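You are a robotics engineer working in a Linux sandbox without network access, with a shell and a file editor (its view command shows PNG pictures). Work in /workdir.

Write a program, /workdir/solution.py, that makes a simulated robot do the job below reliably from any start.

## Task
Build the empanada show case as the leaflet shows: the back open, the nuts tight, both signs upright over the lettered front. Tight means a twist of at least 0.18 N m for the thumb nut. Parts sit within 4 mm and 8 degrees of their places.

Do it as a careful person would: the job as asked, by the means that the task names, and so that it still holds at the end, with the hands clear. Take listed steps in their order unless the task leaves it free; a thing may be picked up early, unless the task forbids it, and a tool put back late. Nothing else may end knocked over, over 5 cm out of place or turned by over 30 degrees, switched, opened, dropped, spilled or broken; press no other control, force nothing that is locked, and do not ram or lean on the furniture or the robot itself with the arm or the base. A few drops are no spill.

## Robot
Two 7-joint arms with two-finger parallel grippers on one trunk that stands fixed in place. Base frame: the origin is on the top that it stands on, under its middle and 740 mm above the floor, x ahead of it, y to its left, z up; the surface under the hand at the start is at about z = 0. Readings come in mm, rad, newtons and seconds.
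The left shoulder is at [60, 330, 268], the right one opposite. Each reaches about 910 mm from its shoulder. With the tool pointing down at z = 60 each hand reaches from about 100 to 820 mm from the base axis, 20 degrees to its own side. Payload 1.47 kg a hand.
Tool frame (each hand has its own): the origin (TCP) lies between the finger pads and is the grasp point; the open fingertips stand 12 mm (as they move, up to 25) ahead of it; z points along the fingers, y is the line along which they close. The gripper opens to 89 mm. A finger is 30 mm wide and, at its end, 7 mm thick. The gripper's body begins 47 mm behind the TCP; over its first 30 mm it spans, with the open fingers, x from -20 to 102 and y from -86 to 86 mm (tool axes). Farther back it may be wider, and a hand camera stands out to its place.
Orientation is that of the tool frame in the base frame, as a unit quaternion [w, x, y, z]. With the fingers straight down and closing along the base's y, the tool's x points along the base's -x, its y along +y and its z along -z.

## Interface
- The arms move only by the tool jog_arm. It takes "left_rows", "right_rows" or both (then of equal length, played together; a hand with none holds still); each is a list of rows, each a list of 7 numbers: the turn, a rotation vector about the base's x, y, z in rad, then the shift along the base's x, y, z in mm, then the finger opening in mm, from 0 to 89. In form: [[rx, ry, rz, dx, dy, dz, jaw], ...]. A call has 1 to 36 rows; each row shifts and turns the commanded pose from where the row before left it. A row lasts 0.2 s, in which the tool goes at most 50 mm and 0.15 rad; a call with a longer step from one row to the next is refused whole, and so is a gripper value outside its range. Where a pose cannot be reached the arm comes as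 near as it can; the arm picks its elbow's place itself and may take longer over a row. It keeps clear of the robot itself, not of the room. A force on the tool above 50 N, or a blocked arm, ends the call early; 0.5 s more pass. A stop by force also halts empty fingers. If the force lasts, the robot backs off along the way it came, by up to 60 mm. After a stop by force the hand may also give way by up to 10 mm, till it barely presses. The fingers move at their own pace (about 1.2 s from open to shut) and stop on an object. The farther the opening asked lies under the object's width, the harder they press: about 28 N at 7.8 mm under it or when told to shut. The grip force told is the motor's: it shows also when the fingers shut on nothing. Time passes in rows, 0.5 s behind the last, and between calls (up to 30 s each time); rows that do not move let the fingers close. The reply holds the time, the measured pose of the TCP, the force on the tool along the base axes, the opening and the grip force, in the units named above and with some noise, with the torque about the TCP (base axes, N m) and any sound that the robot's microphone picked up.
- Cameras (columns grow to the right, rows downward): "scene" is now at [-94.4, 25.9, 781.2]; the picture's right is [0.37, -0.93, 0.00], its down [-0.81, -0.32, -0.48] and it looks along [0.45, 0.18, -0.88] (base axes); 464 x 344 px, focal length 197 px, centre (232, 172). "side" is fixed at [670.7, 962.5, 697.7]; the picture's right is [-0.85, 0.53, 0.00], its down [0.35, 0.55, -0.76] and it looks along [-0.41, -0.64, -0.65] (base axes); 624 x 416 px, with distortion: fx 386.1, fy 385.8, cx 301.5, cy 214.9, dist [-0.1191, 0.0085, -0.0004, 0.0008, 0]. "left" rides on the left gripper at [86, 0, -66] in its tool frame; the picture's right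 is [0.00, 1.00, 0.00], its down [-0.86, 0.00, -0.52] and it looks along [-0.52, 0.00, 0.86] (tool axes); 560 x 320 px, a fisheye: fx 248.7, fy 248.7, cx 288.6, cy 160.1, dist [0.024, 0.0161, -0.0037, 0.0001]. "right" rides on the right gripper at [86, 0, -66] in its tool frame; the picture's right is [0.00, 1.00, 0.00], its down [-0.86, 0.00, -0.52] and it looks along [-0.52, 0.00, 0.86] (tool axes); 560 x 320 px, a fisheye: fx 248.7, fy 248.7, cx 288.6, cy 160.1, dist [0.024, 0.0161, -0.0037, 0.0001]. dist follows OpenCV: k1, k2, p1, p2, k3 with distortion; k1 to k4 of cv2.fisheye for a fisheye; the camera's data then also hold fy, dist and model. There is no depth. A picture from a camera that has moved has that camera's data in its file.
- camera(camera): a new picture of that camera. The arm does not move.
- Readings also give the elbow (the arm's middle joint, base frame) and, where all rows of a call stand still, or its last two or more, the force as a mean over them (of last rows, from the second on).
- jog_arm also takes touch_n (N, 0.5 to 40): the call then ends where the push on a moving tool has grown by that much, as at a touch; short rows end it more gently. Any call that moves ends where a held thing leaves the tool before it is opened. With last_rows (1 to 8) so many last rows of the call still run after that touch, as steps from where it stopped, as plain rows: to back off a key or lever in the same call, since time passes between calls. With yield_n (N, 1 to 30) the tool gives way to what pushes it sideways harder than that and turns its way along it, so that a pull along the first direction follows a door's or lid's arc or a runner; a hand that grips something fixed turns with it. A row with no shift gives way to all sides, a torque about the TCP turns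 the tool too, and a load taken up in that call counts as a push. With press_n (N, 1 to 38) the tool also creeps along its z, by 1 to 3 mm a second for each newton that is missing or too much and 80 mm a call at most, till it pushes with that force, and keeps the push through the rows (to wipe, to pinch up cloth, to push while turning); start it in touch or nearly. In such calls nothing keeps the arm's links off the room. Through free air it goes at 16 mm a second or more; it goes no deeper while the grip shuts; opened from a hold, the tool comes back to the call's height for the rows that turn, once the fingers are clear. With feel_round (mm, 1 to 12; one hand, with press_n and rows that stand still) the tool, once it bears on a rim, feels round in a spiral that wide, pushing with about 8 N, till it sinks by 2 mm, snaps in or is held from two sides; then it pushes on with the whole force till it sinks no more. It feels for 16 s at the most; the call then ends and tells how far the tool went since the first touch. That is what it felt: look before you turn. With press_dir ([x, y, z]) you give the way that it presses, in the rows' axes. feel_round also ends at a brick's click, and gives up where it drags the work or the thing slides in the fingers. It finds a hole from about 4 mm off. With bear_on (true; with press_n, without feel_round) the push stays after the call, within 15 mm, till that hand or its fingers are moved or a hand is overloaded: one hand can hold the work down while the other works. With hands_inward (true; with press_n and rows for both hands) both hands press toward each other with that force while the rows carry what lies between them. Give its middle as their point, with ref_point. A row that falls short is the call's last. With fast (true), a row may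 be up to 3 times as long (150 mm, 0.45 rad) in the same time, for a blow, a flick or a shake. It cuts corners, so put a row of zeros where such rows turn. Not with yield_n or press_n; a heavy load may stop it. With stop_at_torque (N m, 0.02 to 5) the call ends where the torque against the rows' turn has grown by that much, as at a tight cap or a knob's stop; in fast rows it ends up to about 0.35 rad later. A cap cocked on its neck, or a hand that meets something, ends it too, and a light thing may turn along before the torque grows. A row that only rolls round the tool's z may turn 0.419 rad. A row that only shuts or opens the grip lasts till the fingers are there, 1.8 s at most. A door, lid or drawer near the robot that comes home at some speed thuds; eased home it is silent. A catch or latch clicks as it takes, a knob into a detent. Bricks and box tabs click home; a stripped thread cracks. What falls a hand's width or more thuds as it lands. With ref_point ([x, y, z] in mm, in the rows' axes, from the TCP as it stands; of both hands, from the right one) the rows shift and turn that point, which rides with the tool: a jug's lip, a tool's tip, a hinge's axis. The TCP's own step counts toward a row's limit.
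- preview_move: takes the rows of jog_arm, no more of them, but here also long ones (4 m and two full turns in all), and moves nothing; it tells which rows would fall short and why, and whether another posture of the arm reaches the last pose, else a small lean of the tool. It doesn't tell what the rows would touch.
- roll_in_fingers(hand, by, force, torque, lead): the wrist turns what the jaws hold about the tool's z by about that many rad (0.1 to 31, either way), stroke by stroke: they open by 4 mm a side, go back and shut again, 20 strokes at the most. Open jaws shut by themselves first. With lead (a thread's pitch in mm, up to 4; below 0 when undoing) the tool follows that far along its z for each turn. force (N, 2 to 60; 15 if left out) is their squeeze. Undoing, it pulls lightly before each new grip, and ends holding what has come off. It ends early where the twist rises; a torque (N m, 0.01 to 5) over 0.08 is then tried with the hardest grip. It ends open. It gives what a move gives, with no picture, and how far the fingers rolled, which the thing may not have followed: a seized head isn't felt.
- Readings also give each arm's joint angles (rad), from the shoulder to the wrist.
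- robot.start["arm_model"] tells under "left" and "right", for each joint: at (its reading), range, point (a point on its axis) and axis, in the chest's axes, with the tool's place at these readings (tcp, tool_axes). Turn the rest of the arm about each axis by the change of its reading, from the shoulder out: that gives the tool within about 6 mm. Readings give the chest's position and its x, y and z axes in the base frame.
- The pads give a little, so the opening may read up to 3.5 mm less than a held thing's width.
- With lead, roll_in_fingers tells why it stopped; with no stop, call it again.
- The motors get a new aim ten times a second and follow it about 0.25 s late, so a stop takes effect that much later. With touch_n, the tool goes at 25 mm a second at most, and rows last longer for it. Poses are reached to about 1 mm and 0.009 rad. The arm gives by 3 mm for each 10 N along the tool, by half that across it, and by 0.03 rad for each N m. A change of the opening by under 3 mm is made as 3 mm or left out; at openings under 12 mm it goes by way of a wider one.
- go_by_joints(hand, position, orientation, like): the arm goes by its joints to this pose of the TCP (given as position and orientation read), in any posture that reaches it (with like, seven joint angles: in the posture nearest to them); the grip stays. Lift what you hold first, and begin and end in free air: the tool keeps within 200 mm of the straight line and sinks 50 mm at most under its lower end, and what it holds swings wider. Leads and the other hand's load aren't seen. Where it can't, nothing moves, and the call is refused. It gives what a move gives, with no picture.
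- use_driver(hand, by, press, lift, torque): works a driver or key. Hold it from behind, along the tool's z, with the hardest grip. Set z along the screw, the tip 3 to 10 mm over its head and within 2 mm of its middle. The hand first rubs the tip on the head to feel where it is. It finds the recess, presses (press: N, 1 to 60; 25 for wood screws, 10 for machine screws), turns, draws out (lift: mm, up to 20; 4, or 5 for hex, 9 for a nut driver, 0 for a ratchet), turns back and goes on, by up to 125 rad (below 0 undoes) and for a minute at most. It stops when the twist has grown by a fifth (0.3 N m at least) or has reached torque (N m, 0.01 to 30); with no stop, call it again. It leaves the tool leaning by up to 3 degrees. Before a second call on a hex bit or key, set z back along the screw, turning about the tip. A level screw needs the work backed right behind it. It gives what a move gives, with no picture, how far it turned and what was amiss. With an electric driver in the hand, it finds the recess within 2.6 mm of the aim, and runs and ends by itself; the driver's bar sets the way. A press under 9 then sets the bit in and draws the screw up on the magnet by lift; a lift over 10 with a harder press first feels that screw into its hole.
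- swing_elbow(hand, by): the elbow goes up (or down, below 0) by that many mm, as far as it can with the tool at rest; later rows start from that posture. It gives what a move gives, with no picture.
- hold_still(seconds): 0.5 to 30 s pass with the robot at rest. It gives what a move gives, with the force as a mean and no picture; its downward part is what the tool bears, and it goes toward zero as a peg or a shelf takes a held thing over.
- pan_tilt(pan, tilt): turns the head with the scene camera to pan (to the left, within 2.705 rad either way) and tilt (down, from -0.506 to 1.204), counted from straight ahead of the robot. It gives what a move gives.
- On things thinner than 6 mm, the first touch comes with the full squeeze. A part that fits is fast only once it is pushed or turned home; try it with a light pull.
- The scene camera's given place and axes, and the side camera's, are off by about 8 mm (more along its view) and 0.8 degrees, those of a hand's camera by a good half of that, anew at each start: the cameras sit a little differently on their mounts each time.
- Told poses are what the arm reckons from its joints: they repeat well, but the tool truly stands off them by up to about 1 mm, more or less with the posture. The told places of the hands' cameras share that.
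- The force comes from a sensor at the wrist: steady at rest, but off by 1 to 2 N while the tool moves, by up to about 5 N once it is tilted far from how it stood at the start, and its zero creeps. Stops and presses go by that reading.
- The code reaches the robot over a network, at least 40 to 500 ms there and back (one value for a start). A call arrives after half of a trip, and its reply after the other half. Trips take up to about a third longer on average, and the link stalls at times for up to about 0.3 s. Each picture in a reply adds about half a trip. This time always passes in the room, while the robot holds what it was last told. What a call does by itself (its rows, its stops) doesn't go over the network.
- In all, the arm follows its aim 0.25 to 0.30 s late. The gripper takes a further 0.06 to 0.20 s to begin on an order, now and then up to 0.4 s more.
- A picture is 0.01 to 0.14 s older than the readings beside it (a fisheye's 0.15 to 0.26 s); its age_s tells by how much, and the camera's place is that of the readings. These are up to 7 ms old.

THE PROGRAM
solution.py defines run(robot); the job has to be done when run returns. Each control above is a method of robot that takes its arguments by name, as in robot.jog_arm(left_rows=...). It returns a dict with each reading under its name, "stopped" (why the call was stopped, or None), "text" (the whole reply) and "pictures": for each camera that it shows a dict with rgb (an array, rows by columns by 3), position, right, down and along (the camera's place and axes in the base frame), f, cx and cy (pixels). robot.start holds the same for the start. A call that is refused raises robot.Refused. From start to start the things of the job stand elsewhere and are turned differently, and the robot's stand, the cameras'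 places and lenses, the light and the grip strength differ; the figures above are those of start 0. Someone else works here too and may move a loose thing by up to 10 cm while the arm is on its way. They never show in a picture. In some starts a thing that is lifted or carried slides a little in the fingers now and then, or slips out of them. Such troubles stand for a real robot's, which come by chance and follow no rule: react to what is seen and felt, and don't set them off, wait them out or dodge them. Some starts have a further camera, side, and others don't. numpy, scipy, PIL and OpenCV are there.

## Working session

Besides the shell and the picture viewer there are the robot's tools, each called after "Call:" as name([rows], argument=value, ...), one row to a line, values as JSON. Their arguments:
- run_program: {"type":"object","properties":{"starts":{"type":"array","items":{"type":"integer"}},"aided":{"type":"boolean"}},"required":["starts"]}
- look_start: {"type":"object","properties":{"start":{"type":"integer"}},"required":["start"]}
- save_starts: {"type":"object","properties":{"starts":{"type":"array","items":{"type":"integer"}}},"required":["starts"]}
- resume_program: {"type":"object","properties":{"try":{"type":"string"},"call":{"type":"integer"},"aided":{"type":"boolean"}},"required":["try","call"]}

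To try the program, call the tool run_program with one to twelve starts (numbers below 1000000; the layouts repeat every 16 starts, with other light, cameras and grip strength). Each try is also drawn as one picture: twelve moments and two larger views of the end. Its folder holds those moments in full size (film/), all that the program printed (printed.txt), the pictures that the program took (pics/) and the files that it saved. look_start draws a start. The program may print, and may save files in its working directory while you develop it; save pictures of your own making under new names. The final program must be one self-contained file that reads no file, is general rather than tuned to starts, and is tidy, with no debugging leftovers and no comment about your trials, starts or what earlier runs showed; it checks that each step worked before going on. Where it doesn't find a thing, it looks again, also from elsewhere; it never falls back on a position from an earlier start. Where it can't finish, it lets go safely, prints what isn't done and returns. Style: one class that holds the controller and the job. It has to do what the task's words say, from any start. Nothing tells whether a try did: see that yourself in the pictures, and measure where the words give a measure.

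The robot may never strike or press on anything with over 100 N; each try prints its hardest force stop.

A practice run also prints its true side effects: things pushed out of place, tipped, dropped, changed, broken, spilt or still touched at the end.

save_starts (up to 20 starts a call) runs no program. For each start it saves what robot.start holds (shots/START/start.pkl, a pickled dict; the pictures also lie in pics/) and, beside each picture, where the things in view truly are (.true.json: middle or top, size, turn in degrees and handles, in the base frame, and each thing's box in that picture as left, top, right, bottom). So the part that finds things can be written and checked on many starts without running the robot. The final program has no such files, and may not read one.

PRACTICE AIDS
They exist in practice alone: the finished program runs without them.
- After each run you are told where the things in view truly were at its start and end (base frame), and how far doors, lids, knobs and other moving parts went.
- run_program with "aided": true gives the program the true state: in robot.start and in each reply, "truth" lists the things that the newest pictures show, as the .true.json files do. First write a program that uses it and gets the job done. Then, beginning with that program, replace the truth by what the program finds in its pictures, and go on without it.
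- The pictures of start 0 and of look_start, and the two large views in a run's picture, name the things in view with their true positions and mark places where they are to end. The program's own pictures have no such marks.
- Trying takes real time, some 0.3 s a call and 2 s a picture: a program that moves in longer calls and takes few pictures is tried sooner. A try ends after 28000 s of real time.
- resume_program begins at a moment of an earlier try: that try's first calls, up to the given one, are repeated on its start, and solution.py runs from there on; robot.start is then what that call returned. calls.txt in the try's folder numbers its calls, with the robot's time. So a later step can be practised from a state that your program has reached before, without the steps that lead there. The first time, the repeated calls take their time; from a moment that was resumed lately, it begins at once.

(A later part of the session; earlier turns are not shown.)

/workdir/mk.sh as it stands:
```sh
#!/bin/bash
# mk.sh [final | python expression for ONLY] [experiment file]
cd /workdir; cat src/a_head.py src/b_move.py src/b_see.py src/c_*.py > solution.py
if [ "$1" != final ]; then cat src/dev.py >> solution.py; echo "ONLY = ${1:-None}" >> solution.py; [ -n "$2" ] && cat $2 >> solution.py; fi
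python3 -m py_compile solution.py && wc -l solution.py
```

```bash
cd /workdir; ./lg runs/043_start211/log.txt | cut -c1-190 | grep -v "go_b" | head -150
```

```text
 992.6 PRINT off the upright pose [-0.87,0.5,0.0,-0.09,0.24,-0.03] twist -48.88855196720124
 993.9 1 [327.4 115.5 183.2] case[102.3 -62.3] tw-49 e559 w 45.6 F [0.5 -0.6 -0.5] T [0.1,0.08,0.0]
 995.2 3 [327.3 115.6 213.9] case[102.1 -62.4] tw-49 e557 w 45.6 F [0.5 -0.3 -0.6] T [0.05,0.08,-0.01]
 996.6 3 [327.7 116.1 314.8] case[101.7 -61.9] tw-49 e553 w 45.6 F [0.5 -0.1 -0.9] T [0.03,0.07,0.0]
 998.7 7 [327.4 115.3 315.3] case[102.5 -62.3] tw0 e551 w 45.6 F [0.4 -0.4 -0.5] T [0.06,0.07,-0.01]
 998.7 PRINT shift x [(0,'ok'),(0.5,'ok'),(1,'ok'),(1.5,'ok'),(1.9,'ok'),(2.1,'no'),(3,'no'),(5,'no')]
 998.7 PRINT shift z [(1,'ok'),(1.9,'ok'),(2.1,'no'),(3,'no')]
 998.7 PRINT tilt [(0.1,'ok'),(0.3,'ok'),(0.5,'ok'),(0.8,'ok'),(1.1,'ok'),(1.5,'ok'),(2,'ok'),(3,'ok')]
1017.6 survey nut v0
1047.9 fit#0 base v6 q0.80 [375.2 226.3] d [-0.3 1.3 -0.7] vs truth [1.2 0.3 -84. ] -0.2 z0 tilt 0/0
1047.9 rummage#0 nut v0+7 11s [328.2 118.4 167.4]
1047.9 seek nut [328.2 118.4 167.4]
1072.1 1 [380. 0.1 369.8] tw46 e566 w 88.8 F [0.7 -0.3 -0.3] T [0.04,0.09,0.01]
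1100.7 rummage#1 nut v7+8 3s [325.9 113.8 164.5] [176.5 102.3 53.5]
1100.7 rummage#2 nut v7+8 3s [178.2 103.9 54. ] [172.3 123.6 53.2] [168.9 137.9 37. ]
1100.7 any#38 q0.79 [327.3 116.5 161.6] vs truth [26.3 118.5 154.6] 0.0 z0 tilt 0/2
1100.7 any#40 q0.78 [327.3 116.5 161.6] vs truth [26.3 118.5 154.6] 0.0 z0 tilt 0/2
1100.7 stock nut [330.7 -179.1 6.5] z axis [0. 0. 1.] vs truth [-0.3 0.9 -0.5] 0.0 z0 tilt 0/0
1100.7 stock nut [332.2 -89.3 6.5] z axis [0. 0. 1.] vs truth [1.2 90.7 -0.5] 0.0 z0 tilt 0/0
1100.7 stock nut [327.3 116.5 161.6] z axis [-0. -0. 1.] vs truth [26.3 118.5 154.6] 0.0 z0 tilt 0/0
1100.7 stock nut [300.8 -1.1 6.5] z axis [-0. -0. 1.] vs truth [-0.2 0.9 -0.5] 0.0 z0 tilt 0/0
1100.7 stock nut[331. -179.] nut[332. -89.] long pane short pane short pane yellow sign black sign nut*[327. 116.] nut[301. -1.]
1100.7 ===== nut [102. -62.]
1115.4 chose [327.6 116.8 183.6] slant 0 twist 136 room 6 berth 205 strain 0
1117.0 3 [327.7 116.6 214.1] case[102.2 -62. ] tw136 e557 w 46.4 F [0.3 -0.4 -0.3] T [0.06,0.05,0.0]
1119.1 7 t5 [327.2 116.6 183.7] case[102.1 -62.5] tw136 e559 w 46.0 F [0.6 -0.4 -0.2] T [0.07,0.1,0.0]
1121.2 1 [326.9 116.9 183.6] case[101.8 -62.7] tw136 e559 w 25.6 F [-2.3 -1.3 0.7] T [-0.04,0.29,-0.02]
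1122.5 5 t2.5 [326.9 116.8 183.6] case[101.9 -62.7] tw136 e560 w 25.6 F [0.2 -0.4 -0.2] T [0.07,0.1,0.0] stop 3: TOUCH
1123.5 1 [326.9 116.8 183.6] case[101.9 -62.7] tw136 e560 w 25.6 F [0.3 -0.8 -0.3] T [0.05,0.05,-0.06]
1127.1 6 [326.5 116.1 183.6] case[102.5 -63.2] tw165 e559 w 25.6 F [0.4 -0.1 -0.2] T [0.03,0.1,0.0]
1128.2 15 {'stop_at_torque': 0.1} [326.7 116.1 183.8] case[102.6 -63. ] tw153 e559 w 25.6 F [0.9 -0.3 -0.2] T [0.01,0.13,-0.07] stop 3: the torque grew by the amount asked
1131.3 5 [326.3 116.5 183.9] case[102.1 -63.4] tw165 e559 w 26.0 F [-1.9 -1.4 0.5] T [0.02,0.12,-0.03]
1138.8 25 {'stop_at_torque': 0.24} [327.2 117.3 183.7] case[101.4 -62.4] tw120 e560 w 25.2 F [0.8 -1. -0.2] T [0.08,0.09,-0.16] stop 20: the torque grew by the amount asked
1140.5 TORQUE -0.04 grip 28.0
1141.8 1 [327.2 117.3 183.7] case[101.4 -62.4] tw121 e559 w 46.4 F [0.7 -0.2 -0.3] T [0.04,0.1,0.0]
1143.0 2 [327. 117. 214.3] case[101.7 -62.6] tw121 e557 w 46.4 F [1.1 -0.4 0.2] T [0.06,0.17,-0.01]
1144.2 3 [327.2 117.4 314.6] case[101.3 -62.3] tw121 e553 w 46.4 F [0.5 -0.3 -0.9] T [0.05,0.08,-0.01]
1145.4 fit#50 base v15 q0.76 [375.3 226.7] d [-0.4 0.2 0.1] vs truth [1.3 0.7 -84. ] -0.1 z0 tilt 0/0
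1145.4 fit#51 nut v15 q0.45 [326.2 116.3] d [0.5 -1.9] vs truth [25.2 118.3 154.5] 0.0 z0 tilt 0/0
1147.3 1 [327.3 117.7 315.3] case[101.3 -62.6] tw121 e553 w 88.8 F [0.5 -0.5 -0.2] T [0.09,0.08,-0.01]
1176.9 fit#52 base v16 q0.87 [375.2 226.4] d [0.3 -0.2 -0.3] vs truth [1.2 0.4 -84. ] -0.4 z0 tilt 0/0
1176.9 fit#53 nut v16 q0.92 [327. 115.8] d [1.1 -0.5] vs truth [26. 117.8 154.5] 0.0 z0 tilt 0/0
1176.9 fit#54 base v17 q0.89 [375.6 226.9] d [-0.5 0.5 0.1] vs truth [1.6 0.9 -84. ] -0.3 z0 tilt 0/0
1176.9 fit#55 nut v17 q0.85 [327.5 116.8] d [0.7 -0.5] vs truth [26.5 118.8 154.5] 0.0 z0 tilt 0/0
1176.9 fit#56 base v18 q0.88 [376.2 227. ] d [-0. 0.5 -0.1] vs truth [2.2 1. -84. ] -0.4 z0 tilt 0/0
1176.9 fit#57 nut v18 q0.79 [327.7 117.6] d [0.1 -0.6] vs truth [26.7 119.6 154.5] 0.0 z0 tilt 0/0
1176.9 fit#58 base v19 q0.78 [375.5 227.5] d [-0.6 -0.6 -0. ] vs truth [1.5 1.5 -84. ] -0.4 z0 tilt 0/0
1176.9 fit#59 nut v19 q0.56 [326.9 117.9] d [0.2 -0.6] vs truth [25.9 119.9 154.5] 0.0 z0 tilt 0/0
1176.9 fit#60 base v20 q0.74 [374.9 226.9] d [0.5 -0.6 0.2] vs truth [0.9 0.9 -84. ] -0.2 z0 tilt 0/0
1176.9 fit#61 nut v20 q0.71 [327.2 117. ] d [0.4 -0.3] vs truth [26.2 119. 154.5] 0.0 z0 tilt 0/0
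1176.9 fit#62 base v21 q0.82 [375.2 226.4] d [0.6 0.2 -0.1] vs truth [1.2 0.4 -84. ] -0.2 z0 tilt 0/0
1176.9 fit#63 nut v21 q0.74 [327.6 116.7] d [0.2 -0. ] vs truth [26.6 118.7 154.5] 0.0 z0 tilt 0/0
1176.9 fit#64 base v22 q0.84 [375.5 226.1] d [0.4 0.3 0. ] vs truth [1.5 0.1 -84. ] -0.2 z0 tilt 0/0
1176.9 fit#65 nut v22 q0.79 [326.9 116.6] d [-0.2 -1. ] vs truth [25.9 118.6 154.5] 0.0 z0 tilt 0/0
1176.9 fit#66 base v23 q0.77 [376.2 225.9] d [0.2 0.6 -0.1] vs truth [2.2 -0.1 -84. ] -0.3 z0 tilt 0/0
1176.9 fit#67 nut v23 q0.71 [327.3 116.1] d [0.3 -1.2] vs truth [26.3 118.1 154.5] 0.0 z0 tilt 0/0
1176.9 ===== nut [102. 62.]
1176.9 take nut [300.8 -1.1 0. ] slant 0 
1180.1 chose [300.8 -1.1 28.5] slant 0 twist 84 room 25 berth 162 strain 0
1181.5 fit#68 nut v24 q1.00 [301.9 -1. ] d [1.1 0.1] vs truth [0.9 1. -0.5] 0.0 z0 tilt 0/0
1184.0 7 [301.8 -0.6 53.1] tw84 e552 w 46.0 F [0.5 -0.3 -0.3] T [0.04,0.09,0.0]
1185.1 fit#69 nut v25 q0.92 [300.7 -1.7] d [-1.1 -0.7] vs truth [-0.3 0.3 -0.5] 0.0 z0 tilt 0/0
1185.1 fit#70 nut v25 q0.45 [297.7 -3.6] d [-4.2 -2.6] vs truth [-3.3 -1.6 -0.5] 0.0 z0 tilt 0/180
1186.4 1 [300.9 -1.1 53. ] tw84 e552 w 46.0 F [0.6 -0.4 -0.3] T [0.06,0.1,-0.01]
1188.2 5 t5 [301.2 -1.5 28.2] tw84 e545 w 46.0 F [0.6 -0.4 -0.3] T [0.07,0.09,0.0]
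1190.2 1 [301.1 -1.4 28.2] tw84 e545 w 25.6 F [0.6 -0.4 0. ] T [0.06,0.1,-0.01]
1191.7 4 [301. -1.8 50.7] tw84 e551 w 25.6 F [0.5 -0.5 -0.9] T [0.07,0.07,-0.01]
1193.8 7 [300.8 -1. 315.1] tw84 e565 w 25.6 F [0.5 -0.2 -0.6] T [0.03,0.08,-0.01]
1200.5 27 [451.4 133.1 315.1] case[102.1 62. ] tw-130 e565 w 25.6 F [0.3 -0.5 -0.5] T [0.08,0.05,0.0]
1200.5 chose [450.9 133.1 183.5] slant 0 twist -131 room 5 berth 287 strain 0
1201.9 truth in hand [-0.2 -0.1 0. ] tilt 1
1201.9 fit#71 nut v26 q0.80 [451.8 133. ] d [5.4] HELD
1201.9 fit#72 nut v26 q0.20 [451.9 133.1] d [-5.4] HELD
1201.9 fit#73 nut v26 q0.20 [451.9 133.1] d [6.6] HELD
1201.9 fit#74 base v26 q0.82 [375.4 226.9] d [-1.1 -0.6 0.1] vs truth [1.4 0.9 -84. ] -0.2 z0 tilt 0/0
1203.6 3 [451. 134.4 208.4] case[102. 62.2] tw-130 e564 w 25.6 F [0.5 -0.4 -0.2] T [0.07,0.08,-0.01]
1204.8 truth in hand [0.3 -0.3 0.8] tilt 1
1204.8 fit#75 nut v27 q0.82 [451.2 134.3] d [3.8] HELD
1204.8 fit#76 nut v27 q0.29 [451.2 134.3] d [9.1] HELD
1204.8 fit#77 nut v27 q0.29 [451.2 134.3] d [4.3] HELD
1204.8 fit#78 base v27 q0.85 [375.4 227.5] d [-0.6 0.1 -0.2] vs truth [1.4 1.5 -84. ] -0.3 z0 tilt 0/0
1206.1 1 [450.7 134.2 208.4] case[102.6 62.1] tw-130 e564 w 25.6 F [0.4 -0.4 -0.7] T [0.06,0.07,-0.01]
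1208.3 9 t3 [450.1 133.9 193.4] case[102.8 61.5] tw-130 e564 w 25.6 F [0. -0.6 -0.7] T [0.07,0.05,-0.02] stop 8: TOUCH
1209.6 truth in hand [0.3 -0.3 0.4] tilt 1
1209.6 fit#79 nut v28 q0.78 [451.2 134.4] d [4.1] HELD
1209.6 fit#80 nut v28 q0.23 [451.2 134.4] d [-6.7] HELD
1209.6 fit#81 nut v28 q0.25 [451.2 134.4] d [5.2] HELD
1211.5 6 t6 [450.2 133.9 193.1] case[102.8 61.6] tw-130 e564 w 25.6 F [-0.1 -0.4 -0.8] T [0.06,0.07,-0.01] stop 4: TOUCH
1212.7 truth in hand [0.6 -0.2 0.8] tilt 2
1212.7 fit#82 nut v29 q0.62 [450.5 134.4] d [4.3] HELD
1212.7 fit#83 nut v29 q0.26 [450.5 134.4] d [-5.9] HELD
1212.7 fit#84 nut v29 q0.26 [450.5 134.4] d [6.1] HELD
1229.3 3 {'press_n': 8,'feel_round': 3} [448.8 133. 188. ] case[103.5 60.1] tw-130 e564 w 25.2 F [-0.5 -1.5 0.3] T [0.03,0.04,-0.02] the left tool went since the first touch: [-1.1,-0.6,-1.2
1230.5 2 t3 [448.8 133. 188. ] case[103.5 60.1] tw-130 e564 w 25.2 F [-0.1 -0.7 0.2] T [0.02,0.04,-0.03] stop 2: TOUCH
1231.7 4 t2.5 [448.8 133. 188. ] case[103.5 60.1] tw-130 e564 w 25.2 F [0.5 -0.6 0. ] T [0.01,0.05,-0.02] stop 3: TOUCH
1232.8 1 [448.8 133. 188. ] case[103.5 60.1] tw-130 e564 w 25.2 F [0.6 -0.5 -0.1] T [0.01,0.05,-0.03]
1236.8 9 [449.7 132.8 187.3] case[103.8 60.9] tw-35 e564 w 25.6 F [-2. -1. 0.6] T [0.04,0.11,-0.01]
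1239.2 6 {'stop_at_torque': 0.1} [449.6 133. 186.8] case[103.6 60.9] tw-165 e563 w 25.2 F [-2.1 -2. -0.2] T [0.03,0.11,0.01]
1243.4 10 [449.6 133. 187. ] case[103.6 60.9] tw-35 e564 w 26.0 F [-2.4 -1.1 0.4] T [0.05,0.11,0.0]
1245.4 6 {'stop_at_torque': 0.1} [449.5 132.9 186.4] case[103.7 60.7] tw-165 e563 w 26.0 F [-2. -1.8 -0.4] T [0.0,0.09,0.0]
1249.8 10 [449.5 132.6 186.2] case[104. 60.7] tw-35 e564 w 25.6 F [-2.2 -0.7 0.5] T [0.01,0.08,0.01]
1252.2 6 {'stop_at_torque': 0.1} [449.4 133. 185.9] case[103.6 60.7] tw-165 e563 w 25.6 F [-2. -1.7 -0.3] T [0.05,0.14,0.01]
1255.9 10 [449.6 132.8 186.5] case[103.8 60.8] tw-35 e564 w 25.2 F [-2. -1.1 0.4] T [0.03,0.13,-0.01]
1258.4 6 {'stop_at_torque': 0.1} [449.3 133. 186. ] case[103.6 60.6] tw-165 e564 w 25.2 F [-2.1 -1.1 0.2] T [0.03,0.11,0.01]
1262.8 10 [449.5 133.1 186.3] case[103.5 60.8] tw-35 e564 w 26.0 F [-2.4 -1.1 0.3] T [0.04,0.11,-0.04]
1265.2 6 {'stop_at_torque': 0.1} [449.6 133. 185.7] case[103.6 60.9] tw-165 e563 w 26.0 F [-2.3 -1.1 0.1] T [0.07,0.09,0.01]
1269.6 10 [449.5 132.8 185.2] case[103.8 60.7] tw-35 e564 w 25.6 F [-2.3 -1.2 0.5] T [0.03,0.11,0.02]
1271.7 6 {'stop_at_torque': 0.1} [449.2 132.9 184.7] case[103.6 60.4] tw-165 e564 w 25.6 F [-2.5 -1.8 -0.3] T [-0.01,0.05,0.01]
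1275.8 10 [449.5 133. 185. ] case[103.6 60.8] tw-35 e564 w 25.2 F [-2.5 -1.1 0.3] T [0.05,0.08,0.0]
1277.7 6 {'stop_at_torque': 0.1} [449.7 132.8 184.5] case[103.8 60.9] tw-165 e563 w 25.2 F [-1.9 -1.9 -0.3] T [0.04,0.06,0.02]
1281.4 10 [449.8 132.4 184.9] case[104.2 61. ] tw-35 e564 w 26.0 F [-2.3 -1.3 0.5] T [0.04,0.09,0.0]
1283.3 6 {'stop_at_torque': 0.1} [449.2 132.9 184.4] case[103.6 60.4] tw-165 e563 w 26.0 F [-2.6 -1.2 0.4] T [0.03,0.12,0.02]
1287.6 10 [449.6 132.8 184.1] case[103.8 60.8] tw-35 e564 w 25.6 F [-2.3 -1. 0.5] T [0.04,0.09,0.02]
1289.5 6 {'stop_at_torque': 0.1} [449.6 132.9 183.6] case[103.7 60.8] tw-166 e563 w 25.6 F [-2.1 -2. -0.5] T [0.02,0.06,0.01]
1293.2 10 [449.8 132.5 183.7] case[104.1 61. ] tw-35 e564 w 25.2 F [-2.3 -0.9 0.1] T [0.01,0.09,0.01]
1295.2 6 {'stop_at_torque': 0.1} [449.1 133. 183.3] case[103.5 60.4] tw-165 e563 w 25.2 F [-2.8 -1. 0.2] T [0.04,0.09,0.0]
1299.1 10 [449.7 132.9 183.3] case[103.7 60.9] tw-35 e563 w 25.6 F [-2.3 -0.9 0.7] T [0.03,0.1,0.0]
1301.0 6 {'stop_at_torque': 0.1} [449.4 133. 183. ] case[103.6 60.7] tw-165 e563 w 25.6 F [-1.4 -2.2 -0.3] T [-0.03,0.08,0.01]
1305.5 10 [449.8 132.7 183.5] case[103.9 61. ] tw-35 e564 w 26.0 F [-2.3 -1. 0.8] T [0.01,0.13,0.01]
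1307.9 6 {'stop_at_torque': 0.1} [449.4 132.9 183. ] case[103.7 60.6] tw-165 e563 w 26.0 F [-1.4 -1.9 -0.5] T [0.01,0.09,0.01]
1312.1 10 [449.8 132.7 183.7] case[103.9 61. ] tw-35 e563 w 25.2 F [-2.6 -1.3 0.4] T [0.07,0.09,0.0]
1314.3 6 {'stop_at_torque': 0.1} [449.4 132.9 183.3] case[103.7 60.6] tw-165 e563 w 25.2 F [-2.6 -1.4 0.2] T [0.0,0.13,0.01]
1318.0 10 [449.8 132.7 183.7] case[103.9 61. ] tw-35 e563 w 26.0 F [-2.2 -1.2 0.4] T [0.03,0.08,0.02]
1319.9 6 {'stop_at_torque': 0.1} [449.3 132.9 183.3] case[103.7 60.5] tw-165 e563 w 26.0 F [-2.5 -1.2 0.3] T [0.05,0.11,-0.01]
1324.2 10 [449.9 132.6 183.2] case[104. 61.1] tw-35 e563 w 26.0 F [-2.1 -1.3 -0.1] T [0.03,0.12,0.01]
1326.1 6 {'stop_at_torque': 0.1} [449.1 132.9 182.9] case[103.6 60.3] tw-165 e563 w 26.0 F [-1.9 -1.5 -0.5] T [-0.05,0.19,0.01]
1329.6 10 [449.4 133.1 183.4] case[103.5 60.7] tw-35 e564 w 25.2 F [-2.3 -0.7 0.4] T [0.04,0.04,0.01]
1331.6 6 {'stop_at_torque': 0.1} [449.7 132.9 183. ] case[103.7 60.9] tw-165 e563 w 25.2 F [0.5 -0.8 -0.2] T [0.05,0.12,-0.02]
1335.9 10 [449.5 133.2 183.1] case[103.4 60.8] tw-35 e563 w 26.0 F [-2.7 -1. 0.4] T [0.06,0.05,-0.01]
1338.2 6 {'stop_at_torque': 0.1} [450.9 133.6 183. ] case[103.2 62.2] tw-134 e563 w 25.2 F [-0.9 0.3 -0.2] T [0.02,0.05,-0.06] stop 6: the torque grew by the amount asked
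1341.9 9 [449.9 132.5 184. ] case[104.1 61.1] tw-35 e563 w 26.0 F [-1.5 -1.1 0.2] T [0.05,0.1,0.0]
1347.4 25 {'stop_at_torque': 0.24} [449.7 132.3 183.8] case[104.3 60.9] tw-62 e563 w 25.2 F [-0.4 -0.3 -0.3] T [0.04,0.06,-0.17] stop 12: the torque grew by the amount asked
1349.0 TORQUE -0.04 grip 27.6
1350.4 1 [449.7 132.3 183.8] case[104.3 60.9] tw-62 e563 w 46.4 F [0.6 -0.4 -0.3] T [0.06,0.1,-0.02]
1351.5 2 [449.5 132.5 214. ] case[104.1 60.7] tw-62 e564 w 46.4 F [0.5 -0.4 -0.4] T [0.06,0.09,-0.01]
1352.8 3 [449.6 132.7 314.9] case[103.9 60.8] tw-62 e565 w 46.4 F [0.7 -0.6 -0.3] T [0.1,0.11,-0.01]
1354.0 fit#85 base v30 q0.78 [374.8 226.7] d [0.8 -0.7 -0.1] vs truth [0.8 1.7 -84. ] -0.4 z0 tilt 0/0
1354.0 fit#86 nut v30 q0.78 [449.7 133.9] d [-0.2 -0. ] vs truth [0.7 0.9 0.5] 0.0 z155 tilt 0/0
```

View /workdir/runs/043_start211/film.png

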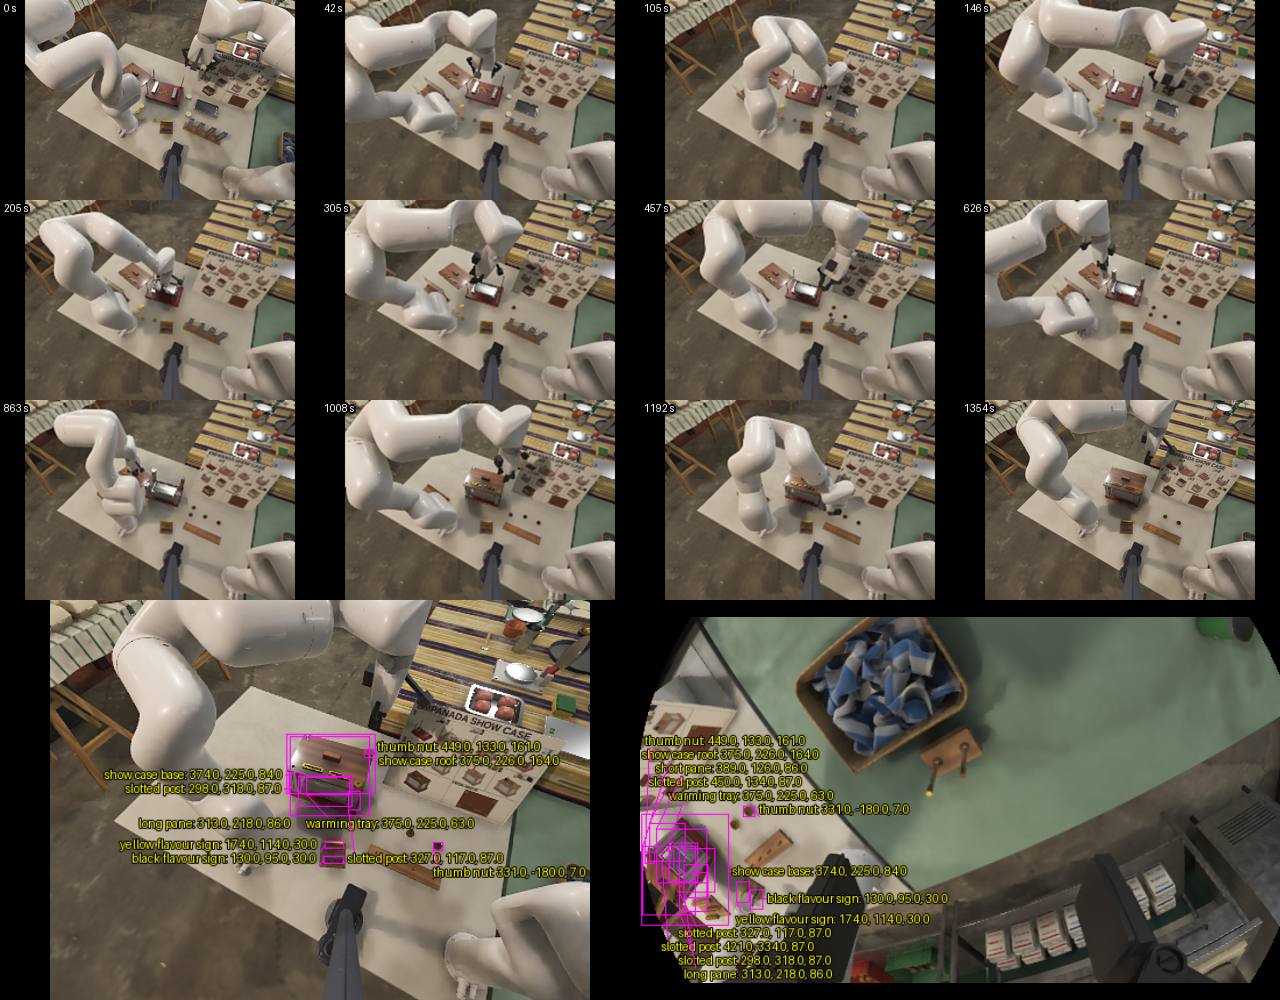

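```bash
cd /workdir; ./mk.sh final; mkdir -p bak/044; cp src/*.py bak/044/; cp solution.py bak/044/solution_final.py; awk 'length>130' solution.py | wc -l; python3 -m pyflakes solution.py 2>&1 | head; grep -n "open(\|pickle\|truth" solution.py
```

```text
1786 solution.py
3
python3.13: No module named pyflakes
```

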